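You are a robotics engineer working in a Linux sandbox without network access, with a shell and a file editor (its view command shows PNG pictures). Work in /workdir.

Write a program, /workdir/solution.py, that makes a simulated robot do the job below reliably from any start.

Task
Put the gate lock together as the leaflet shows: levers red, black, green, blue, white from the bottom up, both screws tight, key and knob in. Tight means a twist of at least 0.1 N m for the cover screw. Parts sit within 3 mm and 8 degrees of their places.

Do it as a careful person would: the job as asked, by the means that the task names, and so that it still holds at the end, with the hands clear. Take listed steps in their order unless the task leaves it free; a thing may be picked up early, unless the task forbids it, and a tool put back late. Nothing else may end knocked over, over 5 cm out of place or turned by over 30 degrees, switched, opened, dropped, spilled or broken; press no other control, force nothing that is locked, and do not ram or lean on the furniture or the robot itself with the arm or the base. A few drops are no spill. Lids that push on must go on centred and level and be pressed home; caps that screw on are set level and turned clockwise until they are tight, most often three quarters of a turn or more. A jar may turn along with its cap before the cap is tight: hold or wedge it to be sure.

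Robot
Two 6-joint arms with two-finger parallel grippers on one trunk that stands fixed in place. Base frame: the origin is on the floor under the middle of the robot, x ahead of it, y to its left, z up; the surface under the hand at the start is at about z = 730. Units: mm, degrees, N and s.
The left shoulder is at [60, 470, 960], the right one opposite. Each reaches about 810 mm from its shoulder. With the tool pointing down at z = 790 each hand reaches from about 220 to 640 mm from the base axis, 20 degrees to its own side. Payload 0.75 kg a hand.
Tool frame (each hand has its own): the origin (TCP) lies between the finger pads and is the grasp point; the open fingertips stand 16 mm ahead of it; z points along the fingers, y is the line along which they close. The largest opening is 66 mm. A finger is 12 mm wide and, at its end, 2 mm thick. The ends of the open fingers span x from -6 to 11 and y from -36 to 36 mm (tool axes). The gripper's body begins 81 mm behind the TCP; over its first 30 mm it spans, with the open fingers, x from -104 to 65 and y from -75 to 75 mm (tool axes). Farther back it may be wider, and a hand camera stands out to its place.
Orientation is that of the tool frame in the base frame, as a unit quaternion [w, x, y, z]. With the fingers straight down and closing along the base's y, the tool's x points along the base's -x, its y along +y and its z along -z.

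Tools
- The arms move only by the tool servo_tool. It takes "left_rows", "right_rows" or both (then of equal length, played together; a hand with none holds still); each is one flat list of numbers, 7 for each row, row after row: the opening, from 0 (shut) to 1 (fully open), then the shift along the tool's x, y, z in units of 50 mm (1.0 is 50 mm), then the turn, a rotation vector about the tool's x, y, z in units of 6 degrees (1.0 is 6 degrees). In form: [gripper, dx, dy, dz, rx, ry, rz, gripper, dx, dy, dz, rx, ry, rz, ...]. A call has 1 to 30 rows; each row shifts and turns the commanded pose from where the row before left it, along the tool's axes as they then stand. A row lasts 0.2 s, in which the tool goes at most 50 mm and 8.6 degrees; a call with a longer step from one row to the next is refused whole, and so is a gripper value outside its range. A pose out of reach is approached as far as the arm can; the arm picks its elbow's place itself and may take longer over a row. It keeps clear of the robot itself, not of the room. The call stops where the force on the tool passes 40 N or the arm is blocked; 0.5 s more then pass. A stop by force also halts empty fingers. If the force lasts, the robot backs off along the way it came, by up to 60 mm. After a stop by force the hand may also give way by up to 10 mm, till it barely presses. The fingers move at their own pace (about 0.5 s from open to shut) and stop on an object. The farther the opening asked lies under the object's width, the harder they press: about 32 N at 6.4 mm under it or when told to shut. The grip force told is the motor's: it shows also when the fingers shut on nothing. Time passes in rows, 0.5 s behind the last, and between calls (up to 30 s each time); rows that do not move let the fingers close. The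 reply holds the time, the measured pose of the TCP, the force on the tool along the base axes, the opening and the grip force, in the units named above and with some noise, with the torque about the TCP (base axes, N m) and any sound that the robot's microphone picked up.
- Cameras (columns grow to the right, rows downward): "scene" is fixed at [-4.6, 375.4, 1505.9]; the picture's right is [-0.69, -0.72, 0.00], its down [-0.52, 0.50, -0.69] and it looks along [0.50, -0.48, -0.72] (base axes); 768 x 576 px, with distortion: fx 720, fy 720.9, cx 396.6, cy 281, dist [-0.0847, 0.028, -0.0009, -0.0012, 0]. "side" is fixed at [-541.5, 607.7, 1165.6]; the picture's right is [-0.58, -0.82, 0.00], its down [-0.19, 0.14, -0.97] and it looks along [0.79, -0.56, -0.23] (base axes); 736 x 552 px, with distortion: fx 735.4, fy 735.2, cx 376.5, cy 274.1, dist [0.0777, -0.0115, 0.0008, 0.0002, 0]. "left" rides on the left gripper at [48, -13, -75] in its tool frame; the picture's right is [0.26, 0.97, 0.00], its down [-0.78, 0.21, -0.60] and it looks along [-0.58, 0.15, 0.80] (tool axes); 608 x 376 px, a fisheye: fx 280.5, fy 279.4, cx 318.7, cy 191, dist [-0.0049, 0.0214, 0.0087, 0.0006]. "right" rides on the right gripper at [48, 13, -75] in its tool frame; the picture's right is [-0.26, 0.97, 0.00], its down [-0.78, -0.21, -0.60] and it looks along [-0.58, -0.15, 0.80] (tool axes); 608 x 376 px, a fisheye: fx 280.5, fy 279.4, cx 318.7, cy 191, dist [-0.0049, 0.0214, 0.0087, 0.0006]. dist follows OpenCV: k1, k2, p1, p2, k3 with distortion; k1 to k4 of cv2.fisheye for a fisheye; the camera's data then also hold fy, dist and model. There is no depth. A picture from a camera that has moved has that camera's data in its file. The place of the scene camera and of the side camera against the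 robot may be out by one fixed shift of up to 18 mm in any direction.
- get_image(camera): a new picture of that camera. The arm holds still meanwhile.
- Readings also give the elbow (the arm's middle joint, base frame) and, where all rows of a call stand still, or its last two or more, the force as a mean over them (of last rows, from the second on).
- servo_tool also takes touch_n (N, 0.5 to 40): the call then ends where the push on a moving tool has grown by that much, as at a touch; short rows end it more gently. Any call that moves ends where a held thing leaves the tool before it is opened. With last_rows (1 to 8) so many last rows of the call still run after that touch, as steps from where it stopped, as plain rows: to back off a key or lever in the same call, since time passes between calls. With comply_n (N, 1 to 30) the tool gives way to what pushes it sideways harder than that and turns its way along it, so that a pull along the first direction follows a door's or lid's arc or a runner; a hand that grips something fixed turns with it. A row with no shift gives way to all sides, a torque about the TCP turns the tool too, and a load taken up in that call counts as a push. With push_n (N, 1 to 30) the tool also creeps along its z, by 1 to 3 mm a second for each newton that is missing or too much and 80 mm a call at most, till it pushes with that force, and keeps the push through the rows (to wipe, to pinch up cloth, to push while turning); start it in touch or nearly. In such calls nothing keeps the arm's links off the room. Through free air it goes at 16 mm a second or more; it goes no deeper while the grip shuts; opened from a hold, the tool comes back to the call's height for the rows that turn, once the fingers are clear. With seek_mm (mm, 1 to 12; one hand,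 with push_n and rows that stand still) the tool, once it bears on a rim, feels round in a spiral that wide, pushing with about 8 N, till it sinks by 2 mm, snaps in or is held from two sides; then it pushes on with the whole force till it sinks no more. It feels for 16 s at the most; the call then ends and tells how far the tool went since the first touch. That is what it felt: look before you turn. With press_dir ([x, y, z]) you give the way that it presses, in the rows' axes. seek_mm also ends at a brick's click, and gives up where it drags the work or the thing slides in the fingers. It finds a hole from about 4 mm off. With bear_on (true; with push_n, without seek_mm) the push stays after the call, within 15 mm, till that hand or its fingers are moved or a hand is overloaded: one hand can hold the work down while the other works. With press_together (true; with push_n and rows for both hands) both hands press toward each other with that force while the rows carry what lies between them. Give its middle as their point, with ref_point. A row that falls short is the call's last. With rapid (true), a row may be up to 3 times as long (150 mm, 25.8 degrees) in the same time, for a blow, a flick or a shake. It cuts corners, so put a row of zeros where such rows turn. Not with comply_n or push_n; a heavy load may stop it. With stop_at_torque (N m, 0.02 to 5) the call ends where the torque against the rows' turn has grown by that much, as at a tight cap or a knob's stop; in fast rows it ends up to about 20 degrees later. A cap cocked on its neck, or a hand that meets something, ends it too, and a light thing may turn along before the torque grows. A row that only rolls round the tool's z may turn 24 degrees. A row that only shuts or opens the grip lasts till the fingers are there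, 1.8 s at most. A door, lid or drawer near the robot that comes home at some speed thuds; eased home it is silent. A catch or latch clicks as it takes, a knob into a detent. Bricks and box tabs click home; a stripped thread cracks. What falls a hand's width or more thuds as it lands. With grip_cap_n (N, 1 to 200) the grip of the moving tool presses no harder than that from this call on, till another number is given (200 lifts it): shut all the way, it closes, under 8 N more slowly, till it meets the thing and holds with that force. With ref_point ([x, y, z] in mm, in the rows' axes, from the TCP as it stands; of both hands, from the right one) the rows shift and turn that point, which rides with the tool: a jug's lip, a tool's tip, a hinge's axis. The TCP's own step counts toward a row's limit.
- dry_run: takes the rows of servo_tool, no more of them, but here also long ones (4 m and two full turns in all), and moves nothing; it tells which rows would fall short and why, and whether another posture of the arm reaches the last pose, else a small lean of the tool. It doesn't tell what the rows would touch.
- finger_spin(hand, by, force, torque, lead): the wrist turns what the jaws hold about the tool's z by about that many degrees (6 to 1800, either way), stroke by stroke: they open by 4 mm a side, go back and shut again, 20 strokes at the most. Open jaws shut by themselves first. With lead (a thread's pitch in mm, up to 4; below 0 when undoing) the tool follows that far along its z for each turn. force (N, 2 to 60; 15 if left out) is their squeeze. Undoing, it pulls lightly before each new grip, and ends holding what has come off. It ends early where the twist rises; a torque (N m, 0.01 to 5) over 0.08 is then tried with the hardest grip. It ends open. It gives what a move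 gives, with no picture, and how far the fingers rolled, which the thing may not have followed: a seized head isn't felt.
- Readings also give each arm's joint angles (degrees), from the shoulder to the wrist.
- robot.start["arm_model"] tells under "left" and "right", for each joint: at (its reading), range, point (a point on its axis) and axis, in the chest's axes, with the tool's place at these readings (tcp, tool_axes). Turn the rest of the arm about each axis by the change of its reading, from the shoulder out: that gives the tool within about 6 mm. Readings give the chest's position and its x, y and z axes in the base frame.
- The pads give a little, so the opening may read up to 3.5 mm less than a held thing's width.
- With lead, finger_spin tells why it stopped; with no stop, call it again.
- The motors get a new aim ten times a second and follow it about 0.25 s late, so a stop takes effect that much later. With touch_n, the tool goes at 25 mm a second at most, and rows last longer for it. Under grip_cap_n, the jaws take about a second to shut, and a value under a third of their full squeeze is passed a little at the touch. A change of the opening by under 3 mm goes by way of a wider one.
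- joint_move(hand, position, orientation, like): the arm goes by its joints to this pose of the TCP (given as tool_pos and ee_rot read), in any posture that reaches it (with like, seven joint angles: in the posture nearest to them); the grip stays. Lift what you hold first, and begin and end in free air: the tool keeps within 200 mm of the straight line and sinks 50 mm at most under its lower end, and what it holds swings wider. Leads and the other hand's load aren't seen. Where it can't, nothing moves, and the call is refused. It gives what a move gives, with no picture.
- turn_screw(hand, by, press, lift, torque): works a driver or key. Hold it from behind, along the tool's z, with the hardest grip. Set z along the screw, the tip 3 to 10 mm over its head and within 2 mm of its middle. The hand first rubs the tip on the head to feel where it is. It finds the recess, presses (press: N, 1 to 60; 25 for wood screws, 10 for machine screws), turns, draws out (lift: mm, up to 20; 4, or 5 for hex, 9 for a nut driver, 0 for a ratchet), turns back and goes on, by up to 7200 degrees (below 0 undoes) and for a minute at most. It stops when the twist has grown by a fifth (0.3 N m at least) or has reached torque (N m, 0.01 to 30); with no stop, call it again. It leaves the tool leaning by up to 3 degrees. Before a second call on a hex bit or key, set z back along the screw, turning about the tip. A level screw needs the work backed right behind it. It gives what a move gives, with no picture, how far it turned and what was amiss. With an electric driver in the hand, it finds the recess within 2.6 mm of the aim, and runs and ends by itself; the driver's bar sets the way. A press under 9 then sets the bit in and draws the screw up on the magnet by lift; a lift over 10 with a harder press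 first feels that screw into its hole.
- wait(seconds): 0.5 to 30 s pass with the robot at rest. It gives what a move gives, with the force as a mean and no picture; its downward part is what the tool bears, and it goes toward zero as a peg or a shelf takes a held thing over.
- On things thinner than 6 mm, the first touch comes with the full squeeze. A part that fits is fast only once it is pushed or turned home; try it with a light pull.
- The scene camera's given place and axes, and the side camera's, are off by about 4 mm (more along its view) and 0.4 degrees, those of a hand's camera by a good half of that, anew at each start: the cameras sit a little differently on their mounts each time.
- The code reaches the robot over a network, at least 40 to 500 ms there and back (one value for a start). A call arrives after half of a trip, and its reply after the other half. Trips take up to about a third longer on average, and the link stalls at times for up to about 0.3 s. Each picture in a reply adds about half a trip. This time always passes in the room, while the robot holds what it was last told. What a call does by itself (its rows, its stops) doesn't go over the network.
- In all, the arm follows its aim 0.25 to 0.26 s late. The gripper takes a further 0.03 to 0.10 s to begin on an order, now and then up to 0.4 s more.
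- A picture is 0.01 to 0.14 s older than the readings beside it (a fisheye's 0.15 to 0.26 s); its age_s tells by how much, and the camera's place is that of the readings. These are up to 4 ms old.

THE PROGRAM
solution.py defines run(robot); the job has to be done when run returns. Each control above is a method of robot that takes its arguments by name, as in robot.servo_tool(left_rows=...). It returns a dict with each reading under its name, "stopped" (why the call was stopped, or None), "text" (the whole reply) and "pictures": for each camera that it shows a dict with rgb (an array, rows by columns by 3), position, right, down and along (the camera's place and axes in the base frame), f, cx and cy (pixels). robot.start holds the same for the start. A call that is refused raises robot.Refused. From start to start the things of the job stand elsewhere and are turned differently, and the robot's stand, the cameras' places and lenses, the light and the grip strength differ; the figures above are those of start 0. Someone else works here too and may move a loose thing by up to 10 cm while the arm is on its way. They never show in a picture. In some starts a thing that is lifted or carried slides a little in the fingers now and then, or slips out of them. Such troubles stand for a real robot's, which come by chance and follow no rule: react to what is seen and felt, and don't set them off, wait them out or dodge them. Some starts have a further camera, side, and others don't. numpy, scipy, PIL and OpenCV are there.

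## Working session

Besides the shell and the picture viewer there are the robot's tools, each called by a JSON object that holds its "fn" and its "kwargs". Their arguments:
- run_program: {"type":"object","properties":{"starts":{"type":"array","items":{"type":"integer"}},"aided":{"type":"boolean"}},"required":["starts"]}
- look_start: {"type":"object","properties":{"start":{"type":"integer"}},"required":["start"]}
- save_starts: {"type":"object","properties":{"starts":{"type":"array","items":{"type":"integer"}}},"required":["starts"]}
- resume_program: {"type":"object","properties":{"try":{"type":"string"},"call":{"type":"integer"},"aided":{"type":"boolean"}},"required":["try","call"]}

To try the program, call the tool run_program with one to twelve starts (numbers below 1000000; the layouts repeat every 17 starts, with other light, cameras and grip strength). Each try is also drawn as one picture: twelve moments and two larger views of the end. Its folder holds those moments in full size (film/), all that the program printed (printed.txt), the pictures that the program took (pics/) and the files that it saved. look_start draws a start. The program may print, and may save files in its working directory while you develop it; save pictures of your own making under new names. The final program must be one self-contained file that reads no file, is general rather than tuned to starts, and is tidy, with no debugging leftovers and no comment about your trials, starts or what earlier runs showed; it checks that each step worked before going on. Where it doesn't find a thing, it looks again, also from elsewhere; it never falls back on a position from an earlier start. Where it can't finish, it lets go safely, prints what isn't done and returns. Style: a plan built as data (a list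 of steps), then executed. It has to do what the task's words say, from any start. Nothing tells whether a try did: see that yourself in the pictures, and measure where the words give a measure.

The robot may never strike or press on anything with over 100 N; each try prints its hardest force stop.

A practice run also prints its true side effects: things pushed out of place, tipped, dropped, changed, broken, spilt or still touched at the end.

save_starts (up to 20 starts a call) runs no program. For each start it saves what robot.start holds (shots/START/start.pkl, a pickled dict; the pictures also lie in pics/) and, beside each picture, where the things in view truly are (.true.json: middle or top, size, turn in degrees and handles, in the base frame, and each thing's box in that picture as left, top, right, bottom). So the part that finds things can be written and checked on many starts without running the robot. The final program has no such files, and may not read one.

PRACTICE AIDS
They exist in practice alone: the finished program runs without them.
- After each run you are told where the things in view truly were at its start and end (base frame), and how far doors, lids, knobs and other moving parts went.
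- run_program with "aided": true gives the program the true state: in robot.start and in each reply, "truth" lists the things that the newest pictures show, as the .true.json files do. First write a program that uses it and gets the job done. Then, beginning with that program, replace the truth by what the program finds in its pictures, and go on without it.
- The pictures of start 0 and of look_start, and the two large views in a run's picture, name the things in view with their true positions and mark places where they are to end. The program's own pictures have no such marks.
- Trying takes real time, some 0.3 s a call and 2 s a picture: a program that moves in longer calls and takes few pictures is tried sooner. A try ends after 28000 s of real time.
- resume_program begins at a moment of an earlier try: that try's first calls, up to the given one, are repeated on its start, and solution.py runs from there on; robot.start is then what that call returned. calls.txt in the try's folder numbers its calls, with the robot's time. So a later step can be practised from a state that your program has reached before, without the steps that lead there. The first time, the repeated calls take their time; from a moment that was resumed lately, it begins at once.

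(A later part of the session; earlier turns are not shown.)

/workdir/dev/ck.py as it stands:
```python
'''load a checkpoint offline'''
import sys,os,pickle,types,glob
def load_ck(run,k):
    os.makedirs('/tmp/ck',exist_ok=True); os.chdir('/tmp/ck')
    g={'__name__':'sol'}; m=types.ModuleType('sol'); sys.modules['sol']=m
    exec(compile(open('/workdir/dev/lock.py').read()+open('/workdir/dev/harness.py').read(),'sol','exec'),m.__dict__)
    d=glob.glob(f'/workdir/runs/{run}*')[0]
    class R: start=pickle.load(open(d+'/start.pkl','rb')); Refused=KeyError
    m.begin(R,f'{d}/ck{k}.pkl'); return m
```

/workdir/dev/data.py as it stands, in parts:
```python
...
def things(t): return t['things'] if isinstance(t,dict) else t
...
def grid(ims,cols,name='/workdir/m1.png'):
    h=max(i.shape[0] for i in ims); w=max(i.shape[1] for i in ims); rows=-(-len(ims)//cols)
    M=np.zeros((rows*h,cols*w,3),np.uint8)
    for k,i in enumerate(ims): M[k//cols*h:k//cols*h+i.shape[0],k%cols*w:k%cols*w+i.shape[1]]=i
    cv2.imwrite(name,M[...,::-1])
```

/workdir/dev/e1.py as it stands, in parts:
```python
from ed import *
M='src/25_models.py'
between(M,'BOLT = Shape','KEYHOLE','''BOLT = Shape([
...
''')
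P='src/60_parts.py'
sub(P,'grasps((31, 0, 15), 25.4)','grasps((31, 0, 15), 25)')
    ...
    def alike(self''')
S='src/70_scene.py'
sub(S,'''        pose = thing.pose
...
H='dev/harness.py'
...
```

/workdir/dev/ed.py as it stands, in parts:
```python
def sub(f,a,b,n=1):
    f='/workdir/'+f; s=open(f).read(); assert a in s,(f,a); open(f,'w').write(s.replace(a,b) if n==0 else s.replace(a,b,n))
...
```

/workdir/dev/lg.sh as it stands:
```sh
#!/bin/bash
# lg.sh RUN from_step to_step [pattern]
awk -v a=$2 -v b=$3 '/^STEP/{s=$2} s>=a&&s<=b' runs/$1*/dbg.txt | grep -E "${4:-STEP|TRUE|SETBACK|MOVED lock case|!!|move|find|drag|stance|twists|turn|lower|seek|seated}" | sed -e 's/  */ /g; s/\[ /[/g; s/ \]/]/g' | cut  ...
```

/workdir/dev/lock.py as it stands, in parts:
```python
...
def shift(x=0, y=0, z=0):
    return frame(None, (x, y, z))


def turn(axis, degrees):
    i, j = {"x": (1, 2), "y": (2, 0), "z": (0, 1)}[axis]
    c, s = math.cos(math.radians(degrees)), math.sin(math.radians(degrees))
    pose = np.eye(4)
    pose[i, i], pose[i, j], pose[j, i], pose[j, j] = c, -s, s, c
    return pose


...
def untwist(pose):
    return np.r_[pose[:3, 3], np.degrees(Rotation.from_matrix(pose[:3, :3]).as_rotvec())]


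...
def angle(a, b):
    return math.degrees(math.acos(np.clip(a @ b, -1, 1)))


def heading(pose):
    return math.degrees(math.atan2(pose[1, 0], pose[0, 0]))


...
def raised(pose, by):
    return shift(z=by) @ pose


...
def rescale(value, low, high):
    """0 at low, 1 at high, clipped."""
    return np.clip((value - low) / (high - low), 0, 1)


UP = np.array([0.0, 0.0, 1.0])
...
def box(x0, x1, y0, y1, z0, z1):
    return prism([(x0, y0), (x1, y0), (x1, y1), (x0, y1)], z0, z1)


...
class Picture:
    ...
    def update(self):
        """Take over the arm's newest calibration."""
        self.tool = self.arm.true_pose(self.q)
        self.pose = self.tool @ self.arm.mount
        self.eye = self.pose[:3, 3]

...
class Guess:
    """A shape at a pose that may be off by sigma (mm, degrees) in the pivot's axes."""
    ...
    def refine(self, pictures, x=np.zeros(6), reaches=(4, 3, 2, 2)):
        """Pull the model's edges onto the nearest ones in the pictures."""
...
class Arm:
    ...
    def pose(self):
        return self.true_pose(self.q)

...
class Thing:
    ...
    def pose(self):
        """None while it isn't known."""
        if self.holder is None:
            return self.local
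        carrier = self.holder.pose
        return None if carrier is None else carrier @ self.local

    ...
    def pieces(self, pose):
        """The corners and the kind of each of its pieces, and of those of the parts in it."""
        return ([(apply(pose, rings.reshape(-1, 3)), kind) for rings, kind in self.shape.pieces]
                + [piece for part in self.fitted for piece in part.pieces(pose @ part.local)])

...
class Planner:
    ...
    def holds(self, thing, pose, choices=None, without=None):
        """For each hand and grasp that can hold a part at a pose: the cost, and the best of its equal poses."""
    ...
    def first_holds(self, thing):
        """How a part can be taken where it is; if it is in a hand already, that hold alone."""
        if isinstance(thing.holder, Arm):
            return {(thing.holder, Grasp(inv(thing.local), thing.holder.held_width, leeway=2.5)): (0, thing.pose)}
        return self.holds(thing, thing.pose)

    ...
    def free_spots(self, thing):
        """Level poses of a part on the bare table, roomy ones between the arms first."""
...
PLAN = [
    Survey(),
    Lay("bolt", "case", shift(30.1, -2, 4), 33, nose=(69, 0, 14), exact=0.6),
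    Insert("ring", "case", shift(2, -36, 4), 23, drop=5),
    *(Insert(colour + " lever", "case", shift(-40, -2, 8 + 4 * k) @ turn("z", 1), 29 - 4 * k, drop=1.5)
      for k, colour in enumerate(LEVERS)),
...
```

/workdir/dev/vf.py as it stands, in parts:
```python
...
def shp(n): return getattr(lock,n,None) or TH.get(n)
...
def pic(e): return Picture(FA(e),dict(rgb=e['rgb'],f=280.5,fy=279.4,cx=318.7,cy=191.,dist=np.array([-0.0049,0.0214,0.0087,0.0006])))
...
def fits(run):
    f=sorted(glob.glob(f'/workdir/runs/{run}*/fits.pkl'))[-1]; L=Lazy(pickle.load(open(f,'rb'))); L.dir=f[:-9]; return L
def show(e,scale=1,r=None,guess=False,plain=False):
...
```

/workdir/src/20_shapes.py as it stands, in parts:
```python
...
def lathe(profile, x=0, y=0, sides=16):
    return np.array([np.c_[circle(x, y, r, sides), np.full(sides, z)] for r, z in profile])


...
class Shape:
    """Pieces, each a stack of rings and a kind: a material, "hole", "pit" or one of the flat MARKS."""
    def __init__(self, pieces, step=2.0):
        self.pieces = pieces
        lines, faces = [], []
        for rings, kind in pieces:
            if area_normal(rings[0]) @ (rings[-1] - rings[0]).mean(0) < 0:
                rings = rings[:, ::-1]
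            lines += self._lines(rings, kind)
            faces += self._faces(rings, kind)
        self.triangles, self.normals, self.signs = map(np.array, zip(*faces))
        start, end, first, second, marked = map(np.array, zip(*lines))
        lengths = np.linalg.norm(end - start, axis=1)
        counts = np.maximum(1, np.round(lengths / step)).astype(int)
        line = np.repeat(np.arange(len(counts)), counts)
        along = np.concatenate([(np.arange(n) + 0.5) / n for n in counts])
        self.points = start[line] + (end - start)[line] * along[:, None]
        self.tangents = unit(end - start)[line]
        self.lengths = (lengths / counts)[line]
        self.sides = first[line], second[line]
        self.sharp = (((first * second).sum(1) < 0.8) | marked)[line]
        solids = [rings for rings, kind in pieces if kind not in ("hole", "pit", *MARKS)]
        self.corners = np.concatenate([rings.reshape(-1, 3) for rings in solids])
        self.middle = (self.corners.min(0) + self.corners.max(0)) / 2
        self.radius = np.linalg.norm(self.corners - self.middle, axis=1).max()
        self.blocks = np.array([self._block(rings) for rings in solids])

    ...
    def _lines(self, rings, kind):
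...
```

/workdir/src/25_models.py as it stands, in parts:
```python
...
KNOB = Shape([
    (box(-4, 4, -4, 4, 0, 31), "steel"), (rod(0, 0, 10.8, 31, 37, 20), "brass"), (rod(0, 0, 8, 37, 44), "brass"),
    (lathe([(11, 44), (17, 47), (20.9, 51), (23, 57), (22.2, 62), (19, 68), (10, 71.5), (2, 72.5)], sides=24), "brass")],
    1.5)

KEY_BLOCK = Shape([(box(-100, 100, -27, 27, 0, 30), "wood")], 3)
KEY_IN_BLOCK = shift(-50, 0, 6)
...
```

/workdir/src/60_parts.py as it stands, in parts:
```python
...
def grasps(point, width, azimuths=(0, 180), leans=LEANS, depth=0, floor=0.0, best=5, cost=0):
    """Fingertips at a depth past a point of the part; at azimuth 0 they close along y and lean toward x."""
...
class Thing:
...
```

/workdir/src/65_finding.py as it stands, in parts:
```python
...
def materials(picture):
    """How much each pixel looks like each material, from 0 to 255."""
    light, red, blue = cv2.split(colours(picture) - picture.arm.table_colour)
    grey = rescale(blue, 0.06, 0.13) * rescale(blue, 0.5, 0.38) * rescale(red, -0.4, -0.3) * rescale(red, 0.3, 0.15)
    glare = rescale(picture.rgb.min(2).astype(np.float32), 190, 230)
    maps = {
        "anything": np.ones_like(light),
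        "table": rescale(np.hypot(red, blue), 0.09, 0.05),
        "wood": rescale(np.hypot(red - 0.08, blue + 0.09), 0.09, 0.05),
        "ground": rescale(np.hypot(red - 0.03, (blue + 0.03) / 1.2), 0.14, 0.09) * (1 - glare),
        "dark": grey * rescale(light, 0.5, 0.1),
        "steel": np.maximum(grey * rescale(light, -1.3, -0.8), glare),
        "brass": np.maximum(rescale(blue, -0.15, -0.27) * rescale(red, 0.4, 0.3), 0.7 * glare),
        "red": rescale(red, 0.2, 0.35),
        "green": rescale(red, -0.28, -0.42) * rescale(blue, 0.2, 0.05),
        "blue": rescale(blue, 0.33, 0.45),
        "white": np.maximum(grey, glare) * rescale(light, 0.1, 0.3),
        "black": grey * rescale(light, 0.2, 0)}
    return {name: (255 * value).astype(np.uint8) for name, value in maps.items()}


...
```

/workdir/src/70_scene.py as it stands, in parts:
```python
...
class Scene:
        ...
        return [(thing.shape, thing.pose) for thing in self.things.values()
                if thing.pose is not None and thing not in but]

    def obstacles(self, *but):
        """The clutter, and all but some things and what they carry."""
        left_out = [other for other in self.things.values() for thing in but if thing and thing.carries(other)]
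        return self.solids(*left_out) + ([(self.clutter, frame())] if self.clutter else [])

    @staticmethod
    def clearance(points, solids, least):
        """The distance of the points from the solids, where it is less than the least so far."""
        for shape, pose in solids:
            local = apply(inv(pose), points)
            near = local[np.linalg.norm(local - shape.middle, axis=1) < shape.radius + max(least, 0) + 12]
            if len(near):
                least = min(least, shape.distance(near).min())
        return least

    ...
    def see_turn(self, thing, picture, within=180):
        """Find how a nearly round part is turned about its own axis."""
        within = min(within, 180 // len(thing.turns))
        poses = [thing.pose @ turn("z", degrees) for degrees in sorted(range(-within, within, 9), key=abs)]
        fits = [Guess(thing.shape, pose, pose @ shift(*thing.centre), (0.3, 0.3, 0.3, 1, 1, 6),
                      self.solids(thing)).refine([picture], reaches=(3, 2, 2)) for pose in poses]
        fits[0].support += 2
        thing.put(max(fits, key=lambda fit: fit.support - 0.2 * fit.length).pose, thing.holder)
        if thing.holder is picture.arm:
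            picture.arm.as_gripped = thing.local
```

View /workdir/m1.png

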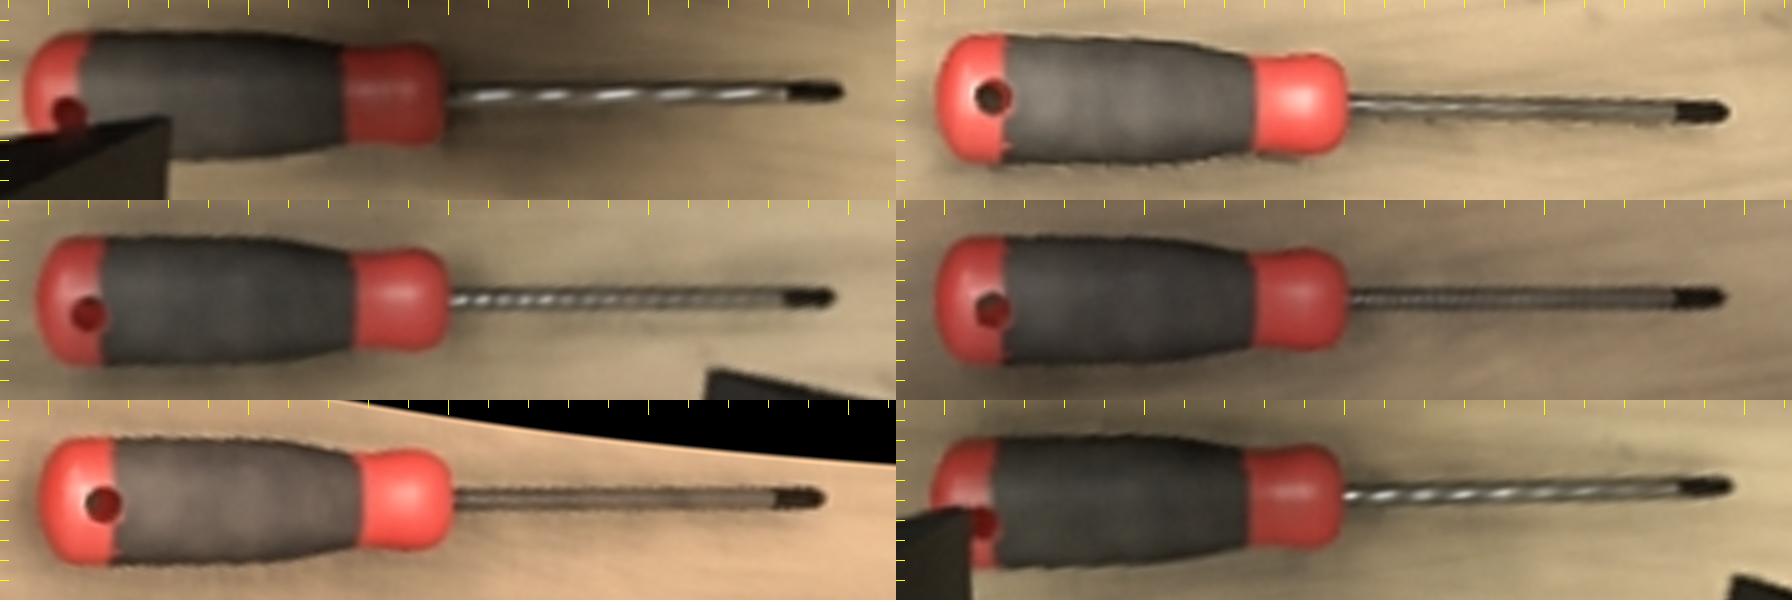

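```bash
cd /workdir; for r in 55 58 60; do echo == $r; dev/lg.sh 046_start$r 16 17 'STEP|TRUE|SETBACK|MOVED|!!|move|find|turn|lower|seated|#|grip|aim' | head -70; done
```

```text
== 55
STEP 16 put the key in call 596 t 813.1
 move left lean 49 w 6 cost 6.2 True [593.73 28.2 735.81] [380.86 -47.68 743.38]
 #252 c599 KEY 0.66/293 [-0.36 -1.58 0.18 0.05 0. 0.14]
 #253 c599 KEY 0.66/295 [-0.34 -1.72 0.26 0.01 0. 0.17]
 lower [0.85 1.68 -0.74] [0.3 -0.4 0.]
 grip left 0 -> 5.7 24.0
 #254 c607 KEY 0.68/347 [-0.04 -0.17 0.1 0.73 -0.16 -0.51]
 #255 c607 KEY 0.67/344 [-0.16 -0.23 0.18 1.03 0.79 -0.27]
 move left lean 49 w 6 cost 1.1 True [591.82 29.97 781.85] [380.86 -47.68 743.38]
 #256 c609 KEY 0.65/339 [0.04 -0.16 0.11 0.73 -0.35 -0.4]
 #257 c609 KEY 0.67/342 [0.39 -0.35 -1.71 0.6 -1.09 -0.35]
 #258 c609 COVER 0.72/450 [1.41 -1.15 -0.02 -0.08 0.04 -0.4]
 #259 c609 COVER 0.73/455 [1.43 -1.18 -0.01 -0.08 0.05 -0.4]
 aim [-1.3 1.06 40.6 -2.9 -1.92 0.42]
 #260 c611 KEY 0.63/327 [0.07 -0.14 0.08 0.66 -0.38 -0.44]
 #261 c611 KEY 0.66/340 [0.55 -0.33 -1.78 0.42 -2.6 -0.4]
 #262 c611 COVER 0.74/483 [-0.31 -0.15 -0.03 0.03 0.02 -0.01]
 #263 c611 COVER 0.74/484 [-0.32 -0.15 -0.03 0.03 0.02 -0.01]
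 aim [-0.19 0.45 34.15 -2.08 -1.87 0.03]
 lower [-0.38 -0.05 0.62] [-0.7 3.4 0.7]
 lower [-0.38 -0.05 0.62] [-0.7 3.4 0.7]
 grip left 15.8 -> 15.5 0.2
 #264 c622 COVER 0.70/426 [0.07 0.04 0.1 -0.04 0. 0.01]
 #265 c622 COVER 0.70/426 [0.07 0.04 0.1 -0.04 0. 0.01]
 #266 c622 KEY 0.65/262 [0.28 -0.27 -0.01 0.01 -0. -0.44]
 #267 c622 KEY 0.73/284 [0.43 -2.15 0.11 1.77 -0.08 -0.16]
 seated key True [0.28 -0.26 -0.01 0.01 -0. -0.44]
 TRUE 16 key [-0.5 -0.2 -0.4 -1.]
STEP 17 put the knob in call 622 t 846.4
 move right lean 35 w 46 cost 2.4 True [615.1 -138.24 733.08] [446.45 -24.2 741.49]
 #268 c625 KNOB 0.72/410 [0.42 1.75 0.04 0.49 -0.02 -0.02]
 #269 c625 KNOB 0.71/409 [0.44 1.78 0.03 0.52 -0.02 -0.06]
 turn -12
 lower [-0.47 0.85 -0.82] [1.3 0.1 0.6]
 grip right 0 -> 44.4 24.2
 #270 c632 KNOB 0.56/450 [-0.39 -0.07 -0.42 0.25 0.14 -0.15]
 #271 c632 KNOB 0.57/453 [-0.38 -0.08 -0.45 0.36 0.13 -0.03]
 turn -41
 move right lean 35 w 46 cost 1.1 True [616.35 -135.83 782.01] [446.45 -24.2 741.49]
 #272 c634 KNOB 0.58/462 [0.16 0. -0.04 0.12 0.08 0.03]
 #273 c634 KNOB 0.58/463 [0.17 -0.01 -0.05 0.33 0.08 0.35]
 #274 c634 COVER 0.62/474 [0.13 1.29 -0.07 -0.4 0.04 -0.42]
 #275 c634 COVER 0.63/479 [0.14 1.34 -0.05 -0.41 0.06 -0.46]
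 aim [-5.81 -4.33 58.08 -0.8 3.83 0.56]
 #276 c636 KNOB 0.56/447 [0.17 0.01 -0.04 0.08 0.1 0.03]
 #277 c636 KNOB 0.56/447 [0.18 -0. -0.06 0.22 0.09 0.24]
 #278 c636 COVER 0.63/483 [-0.27 -0.72 -0.2 -0.16 -0.16 0.33]
 #279 c636 COVER 0.63/482 [-0.26 -0.72 -0.2 -0.16 -0.15 0.34]
 aim [3.04 1.66 42.7 -1.38 2.88 -0.72]
 lower [1.15 0.78 18.93] [-0.6 -1.3 7.7]
 lower [0.63 -0.04 18.52] [-0.6 -0.5 4.]
 lower [1.04 0.1 18.43] [-1.1 -1.3 4.8]
 lower [1.32 0.36 18.34] [-1.1 0.1 4.6]
 lower [1.55 0.46 18.64] [-0.3 -0.9 4.6]
 lower [2.64 -0.12 20.26] [-2.8 -5.1 1.9]
 #280 c662 KNOB 0.55/448 [0.53 -0.01 -0.18 0.24 3.25 -0.09]
 #281 c662 KNOB 0.55/446 [0.57 -0.01 -0.22 0.46 3.31 0.2]
 #282 c662 COVER 0.63/474 [-0.14 -0.18 -0.21 -0.13 -0.18 0.07]
 #283 c662 COVER 0.63/473 [-0.11 -0.17 -0.22 -0.13 -0.17 0.07]
 aim [-1.61 -3.87 46.01 -4.2 3.52 0.12]
 lower [1.11 0.06 18.23] [-4.2 -6.5 3.1]
 lower [0.9 -0.58 17.91] [-2.6 -6.1 4.1]
 lower [1.02 -0.17 17.79] [-3.7 -4.4 4.9]
 lower [1.11 0.04 2.62] [-2. -1.6 4.1]
 lower [1.61 0.04 2.72] [-1.5 -3.1 5.8]
 #284 c685 KNOB 0.52/425 [0.31 -0.07 -0.08 0.29 2.23 -0.16]
 #285 c685 KNOB 0.52/426 [0.33 -0.09 -0.09 0.48 2.29 0.07]
 #286 c685 COVER 0.62/475 [0.76 1.24 -0.62 -0.18 -0.1 0.04]
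 #287 c685 COVER 0.63/482 [0.87 1.39 -0.74 -0.21 -0.11 0.02]
 aim [-4.41 -5.55 42.26 -3.05 2.96 0.24]
== 58
== 60
```

```bash
cd /workdir/dev; cat > n1.py <<'E'
from ck import *
m=load_ck('046_start54',5); globals().update(vars(m)); H=HANDS; P=H.planner; sc=H.scene
t=sc.things['green lever']; goal=sc.things['case'].pose@PLAN[5].seat
st=P.first_holds(t); go=P.holds(t,raised(goal,1.5))
def d(k): return k[0].hand,round(angle(k[1].pose[:3,2],-UP)),k[1].width,(k[1].pose[:2,2]).round(1)
print(untwist(t.pose),untwist(goal))
for k,v in list(st.items())[:20]: print('s',d(k),round(v[0],1))
for k,v in list(go.items())[:20]: print('g',d(k),round(v[0],1))
sp=P.free_spots(t); n=[0,0,0]
for s in sp:
    a=P.holds(t,s,list(st)[:5]); b=P.holds(t,s,list(go)[:5]); n[0]+=bool(a); n[1]+=bool(b); n[2]+=bool(a and b)
print(len(sp),n,[untwist(s)[[0,1,5]].round() for s in sp[:10]])
E
OMP_NUM_THREADS=1 python3 n1.py
```

```text
[499.2   81.39 744.    -0.    -0.   -90.02] [ 404.82 -176.32  746.28    0.27   -0.09  -97.9 ]
s ('left', 14, 30, array([0.2, 0. ])) 1.0
s ('left', 21, 30, array([0.4, 0. ])) 1.1
s ('left', 28, 30, array([0.5, 0. ])) 1.3
s ('left', 7, 30, array([0.1, 0. ])) 1.3
s ('left', 10, 30, array([ 0.2, -0. ])) 1.7
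s ('left', 20, 30, array([ 0.3, -0. ])) 1.8
s ('left', 35, 30, array([0.6, 0. ])) 1.9
s ('left', 14, 41.1, array([0. , 0.2])) 1.9
s ('left', 21, 41.1, array([0. , 0.4])) 2.0
s ('left', 7, 41.1, array([0. , 0.1])) 2.1
s ('left', 28, 41.1, array([0. , 0.5])) 2.2
s ('left', 10, 41.1, array([0. , 0.2])) 2.7
s ('left', 42, 30, array([0.7, 0. ])) 2.7
s ('left', 35, 41.1, array([0. , 0.6])) 2.8
s ('left', 20, 41.1, array([0. , 0.3])) 2.8
s ('left', 0, 30, array([-0.,  0.])) 3.4
s ('left', 0, 41.1, array([-0., -0.])) 3.6
s ('left', 49, 30, array([0.8, 0. ])) 4.0
s ('left', 0, 41.1, array([0., 0.])) 4.2
s ('left', 56, 30, array([0.8, 0. ])) 5.7
g ('right', 0, 30, array([-0.,  0.])) 1.0
g ('right', 7, 30, array([-0.1,  0. ])) 1.0
g ('right', 10, 30, array([ 0.2, -0. ])) 1.1
g ('right', 14, 30, array([-0.2,  0. ])) 1.2
g ('right', 21, 30, array([-0.4,  0. ])) 1.5
g ('right', 20, 30, array([ 0.3, -0. ])) 1.5
g ('right', 10, 30, array([-0.2,  0. ])) 1.8
g ('right', 0, 30, array([0., 0.])) 1.8
g ('right', 7, 30, array([0.1, 0. ])) 1.9
g ('right', 28, 30, array([-0.5,  0. ])) 1.9
g ('right', 0, 41.1, array([0., 0.])) 1.9
g ('right', 14, 30, array([0.2, 0. ])) 2.0
g ('right', 20, 30, array([-0.3,  0. ])) 2.1
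g ('right', 7, 41.1, array([0. , 0.1])) 2.1
g ('right', 10, 41.1, array([-0. , -0.2])) 2.2
g ('right', 21, 30, array([0.4, 0. ])) 2.2
g ('right', 14, 41.1, array([0. , 0.2])) 2.3
g ('right', 35, 30, array([-0.6,  0. ])) 2.5
g ('right', 28, 30, array([0.5, 0. ])) 2.5
g ('right', 0, 41.1, array([-0., -0.])) 2.6
858 [535, 208, 0] [array([348., 173., 180.]), array([292., 177.,   0.]), array([292., 152.,   0.]), array([348., 148., 180.]), array([268., 177.,   0.]), array([322., 173., 180.]), array([268., 152.,   0.]), array([322., 148., 180.]), array([277., 196., -45.]), array([299., 157.,  45.])]
```

```bash
cd /workdir/dev; rm -rf src_bak2; cp -r ../src src_bak2; cat > n2.py <<'E'
from ed import *
# driver model
sub('src/25_models.py','''KEY_BLOCK = Shape''','''DRIVER = Shape([(lathe(profile, sides=sides)[..., [2, 0, 1]], kind) for profile, sides, kind in (
    ([(5, -102.5), (11, -99.5), (14.5, -94), (16, -86)], 20, "plastic"),
    ([(16, -86), (16, -55), (14.3, -38), (11.8, -23.5)], 20, "dark"),
    ([(11.8, -23.5), (12.7, -12), (12.3, -6), (10, -2), (6, 0)], 20, "plastic"),
    ([(2.7, 0), (2.7, 88), (2.7, 96), (1, 101)], 12, "shank"))], 2.5)
DRIVER_TIP = np.array([101.0, 0, 0])
DRIVER_REST = shift(z=12.5) @ turn("y", 5)

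KEY_BLOCK = Shape''')
sub('src/65_finding.py','''        "red": rescale(red, 0.2, 0.35),
''','''        "red": rescale(red, 0.2, 0.35),
        "plastic": rescale(red, 0.2, 0.35),
        "shank": rescale(light, 0, -0.3),
''')
sub('src/60_parts.py','''        block,
''','''        Thing("screwdriver", DRIVER, grasps((-68, 0, 0), 32, leans=range(-35, 36, 7), depth=12, best=0),
              rests=(DRIVER_REST,), wobble=(0, 0, 1, 0, 1, 0), mass=0.1, centre=(-30, 0, 0)),
        block,
''')
# angular edges
sub('src/20_shapes.py','''        self.pieces = pieces
''','''        self.pieces, self.step = pieces, step
''')
sub('src/20_shapes.py','''    @staticmethod
    def _normals(''','''    @functools.cached_property
    def square_parts(self):
        """The same shape, with only the edges of its square pieces counting."""
        shape = Shape(self.pieces, self.step)
        shape.lengths = shape.lengths * shape.square
        return shape

    @staticmethod
    def _normals(''')
sub('src/20_shapes.py','''            lines += self._lines(rings, kind)
''','''            lines += [(*line, rings.shape[1] == 4) for line in self._lines(rings, kind)]
''')
sub('src/20_shapes.py','start, end, first, second, marked = ','start, end, first, second, marked, square = ')
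sub('src/20_shapes.py','''        self.sides = first[line], second[line]
''','''        self.sides, self.square = (first[line], second[line]), square[line]
''')
sub('src/70_scene.py','''fits = [Guess(thing.shape, pose, pose @ shift(*thing.centre), (0.3, 0.3, 0.3, 1, 1, 6),''','''fits = [Guess(thing.shape.square_parts, pose, pose @ shift(*thing.centre), (0.3, 0.3, 0.3, 0.7, 0.7, 6),''')
E
python3 n2.py; cd ..; python3 build.py; cd dev; cat > n3.py <<'E'
from vf import *
import sys
L=fits('046_start55'); ims=[]
for i in (268,270,272,276,280,284):
    e=L[i]; p=pic(e); sol=[(shp(n),T) for n,T in e['solids'] if shp(n)]; r=[]
    for d in range(-45,45,9):
        T=e['fit']@turn('z',d)
        f=Guess(KNOB.square_parts,T,T@shift(z=55),(.3,.3,.3,.7,.7,6),sol).refine([p],reaches=(3,2,2))
        r.append((round(f.support-.2*f.length,1),round(f.length),round((heading(f.pose)+45)%90-45),f.pose))
    r.sort(key=lambda x:-x[0]); print(i,round(heading(e['fit'])),[x[:3] for x in r[:7]])
    ims.append(show(dict(e,fit=r[0][3]),3,70))
grid(ims,4)
E
OMP_NUM_THREADS=1 python3 n3.py
```

```text
268 -29 [(np.float64(34.7), 75, -12), (np.float64(27.7), 77, -18), (np.float64(23.0), 76, -4), (np.float64(20.3), 77, -28), (np.float64(18.6), 76, -38), (np.float64(12.2), 76, -45), (np.float64(9.1), 74, 6)]
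270 -12 [(np.float64(55.2), 146, -1), (np.float64(51.7), 146, 2), (np.float64(48.1), 145, 44), (np.float64(45.9), 143, -43), (np.float64(45.2), 146, -12), (np.float64(40.4), 146, -17), (np.float64(36.8), 146, 41)]
272 -86 [(np.float64(53.5), 146, 31), (np.float64(51.4), 145, 0), (np.float64(49.8), 145, -3), (np.float64(47.7), 146, -43), (np.float64(45.8), 143, 43), (np.float64(40.7), 143, 23), (np.float64(36.6), 143, -6)]
276 -87 [(np.float64(45.8), 146, 29), (np.float64(41.0), 146, -45), (np.float64(40.5), 145, 0), (np.float64(38.9), 145, -3), (np.float64(38.5), 143, 41), (np.float64(35.2), 146, 24), (np.float64(24.9), 143, -40)]
280 -86 [(np.float64(54.2), 153, 30), (np.float64(51.2), 155, 1), (np.float64(48.4), 152, -2), (np.float64(48.0), 152, -43), (np.float64(44.7), 155, 28), (np.float64(41.5), 155, 43), (np.float64(40.1), 152, -41)]
284 -86 [(np.float64(48.4), 160, -43), (np.float64(46.3), 160, 1), (np.float64(45.2), 163, 31), (np.float64(43.5), 160, -2), (np.float64(43.3), 160, 42), (np.float64(42.0), 160, -40), (np.float64(26.6), 160, 25)]
```

View /workdir/m1.png

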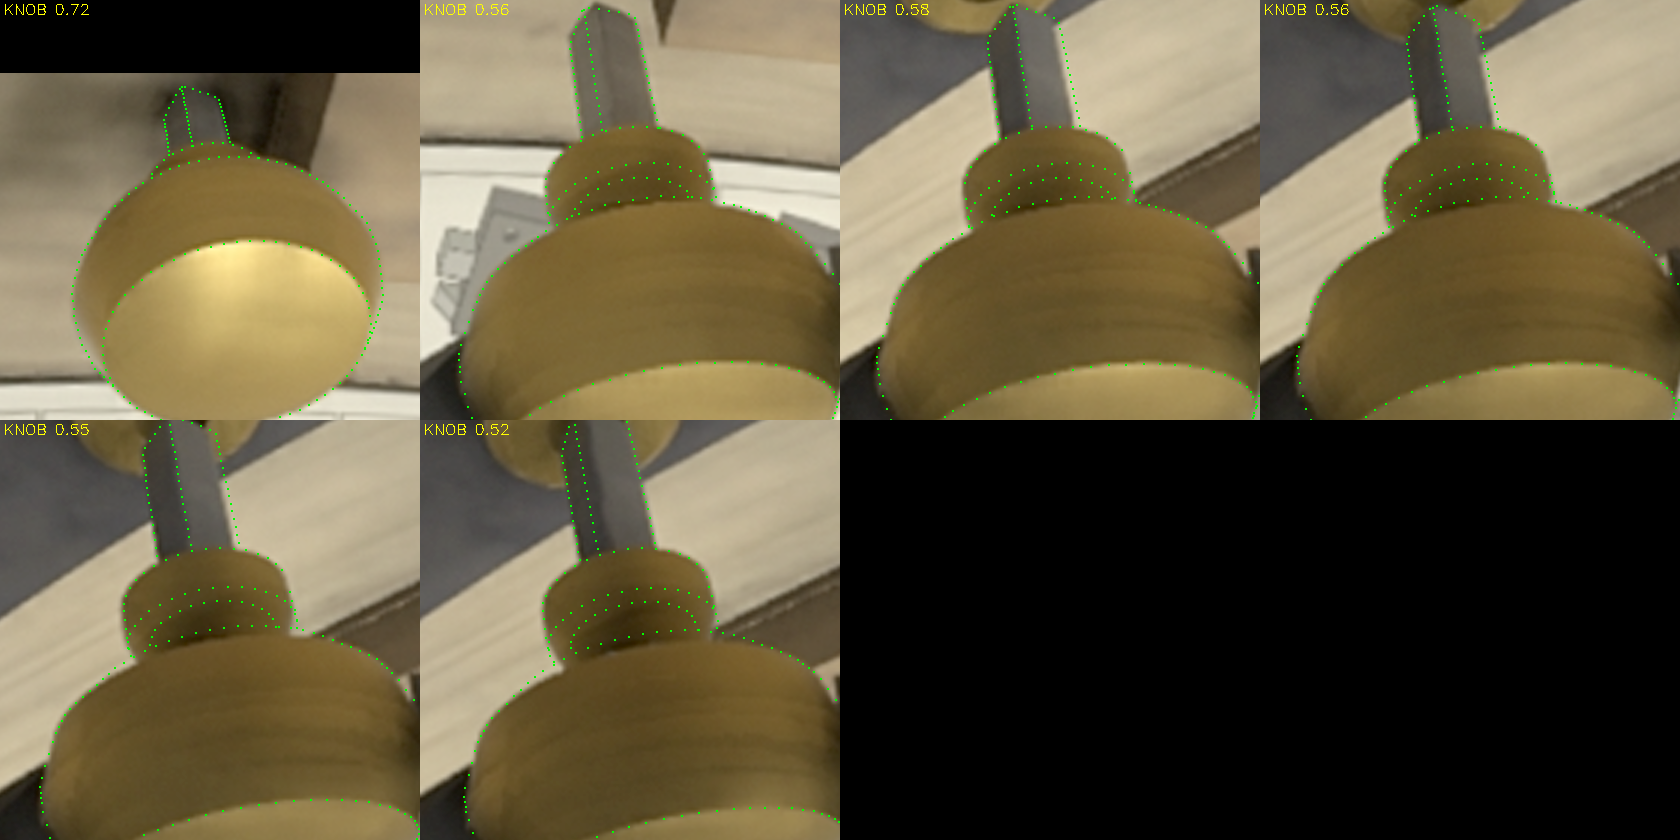

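```bash
cd /workdir/dev; cat > n3.py <<'E'
from vf import *
import sys
L=fits('046_start55'); ims=[]
for w,z0 in ((3.5,0),(3.6,0),(3.7,0),(3.8,0),(3.7,.6),(3.7,-.6)):
  K=Shape([(box(-w,w,-w,w,z0,31),'steel')]+KNOB.pieces[1:],1.5); print(w,z0)
  for i in (268,270,272,276,280,284):
    e=L[i]; p=pic(e); sol=[(shp(n),T) for n,T in e['solids'] if shp(n)]; r=[]
    for d in range(-45,45,9):
        T=e['fit']@turn('z',d)
        f=Guess(K.square_parts,T,T@shift(z=55),(.3,.3,.3,.7,.7,6),sol).refine([p],reaches=(3,2,2))
        r.append((round(f.support-.2*f.length),round((heading(f.pose)+45)%90-45),f.pose))
    r.sort(key=lambda x:-x[0]); print('  ',i,[x[:2] for x in r[:7]])
E
OMP_NUM_THREADS=1 python3 n3.py
```

```text
3.5 0
   268 [(16, -4), (15, -11), (8, -19), (5, -28), (3, -38), (1, 15), (0, 7)]
   270 [(48, -19), (40, -14), (34, -28), (23, -7), (13, 44), (13, -33), (10, 5)]
   272 [(59, 29), (52, 25), (35, 34), (22, 15), (9, 6), (4, -43), (-5, -22)]
   276 [(48, 28), (46, 24), (36, 34), (18, 14), (9, 5), (7, -44), (4, -4)]
   280 [(52, 24), (46, 28), (32, 34), (23, 19), (4, 5), (3, -43), (-3, -3)]
   284 [(47, 24), (43, 28), (32, 35), (16, 15), (8, -1), (7, -43), (4, 6)]
3.6 0
   268 [(21, -12), (17, -5), (15, -19), (11, -28), (6, -37), (1, 15), (-1, 7)]
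   270 [(69, -19), (65, -14), (55, -29), (43, -32), (41, -10), (16, 44), (13, 5)]
   272 [(79, 29), (71, 26), (63, 32), (43, 15), (28, 7), (8, -44), (6, -1)]
   276 [(70, 27), (63, 25), (51, 31), (39, 14), (19, 6), (12, -4), (1, -44)]
   280 [(68, 25), (66, 28), (53, 31), (35, 15), (14, 7), (7, -42), (7, -1)]
   284 [(65, 25), (64, 28), (53, 32), (34, 16), (12, 7), (9, -1), (5, -43)]
3.7 0
   268 [(27, -12), (22, -19), (18, -5), (15, -28), (9, -37), (0, 15), (0, 7)]
   270 [(74, -19), (73, -14), (64, -29), (58, -10), (52, -33), (20, -42), (15, 13)]
   272 [(79, 29), (75, 26), (64, 33), (51, 13), (45, 7), (28, 41), (22, 0)]
   276 [(76, 28), (71, 25), (64, 31), (46, 13), (36, 6), (14, 42), (9, -36)]
   280 [(73, 26), (71, 28), (62, 31), (43, 13), (39, 7), (18, 43), (13, -1)]
   284 [(71, 29), (70, 26), (64, 32), (44, 14), (34, 7), (26, 42), (7, 1)]
3.8 0
   268 [(34, -12), (25, -19), (22, -6), (21, -28), (13, -37), (4, 44), (2, 6)]
   270 [(68, -19), (68, -13), (58, -30), (53, -7), (49, -37), (39, -42), (33, -1)]
   272 [(67, 30), (64, 26), (51, 38), (50, 5), (47, 10), (43, 1), (40, 43)]
   276 [(70, 28), (65, 25), (46, 34), (43, 5), (42, 11), (31, 42), (29, 0)]
   280 [(66, 26), (62, 29), (49, 36), (47, 6), (39, 43), (38, 11), (33, 1)]
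   284 [(64, 30), (60, 26), (52, 38), (45, 6), (43, 43), (43, 11), (33, 2)]
3.7 0.6
   268 [(27, -11), (22, -19), (17, -5), (15, -28), (9, -37), (0, 15), (0, 7)]
   270 [(62, -13), (61, -19), (55, -29), (44, -9), (41, -35), (21, -43), (14, 5)]
   272 [(66, 29), (65, 26), (51, 33), (46, 13), (39, 7), (17, 0), (15, 43)]
   276 [(66, 27), (65, 25), (49, 31), (37, 13), (31, 6), (9, -3), (7, -36)]
   280 [(70, 28), (69, 26), (53, 31), (37, 14), (29, 7), (11, -3), (6, 44)]
   284 [(66, 26), (66, 29), (59, 32), (41, 14), (30, 8), (17, 43), (8, -35)]
3.7 -0.6
   268 [(28, -12), (21, -19), (17, -5), (15, -28), (10, -37), (2, 44), (0, 15)]
   270 [(81, -19), (80, -14), (71, -29), (69, -11), (60, -32), (19, -43), (16, 4)]
   272 [(87, 29), (83, 26), (75, 32), (52, 13), (46, 7), (33, 41), (22, 1)]
   276 [(81, 28), (78, 25), (65, 31), (49, 13), (37, 6), (20, -37), (17, 43)]
   280 [(84, 29), (81, 26), (71, 31), (54, 14), (44, 8), (25, 42), (15, -1)]
   284 [(83, 29), (79, 26), (75, 32), (53, 15), (42, 8), (33, 41), (12, -35)]
```

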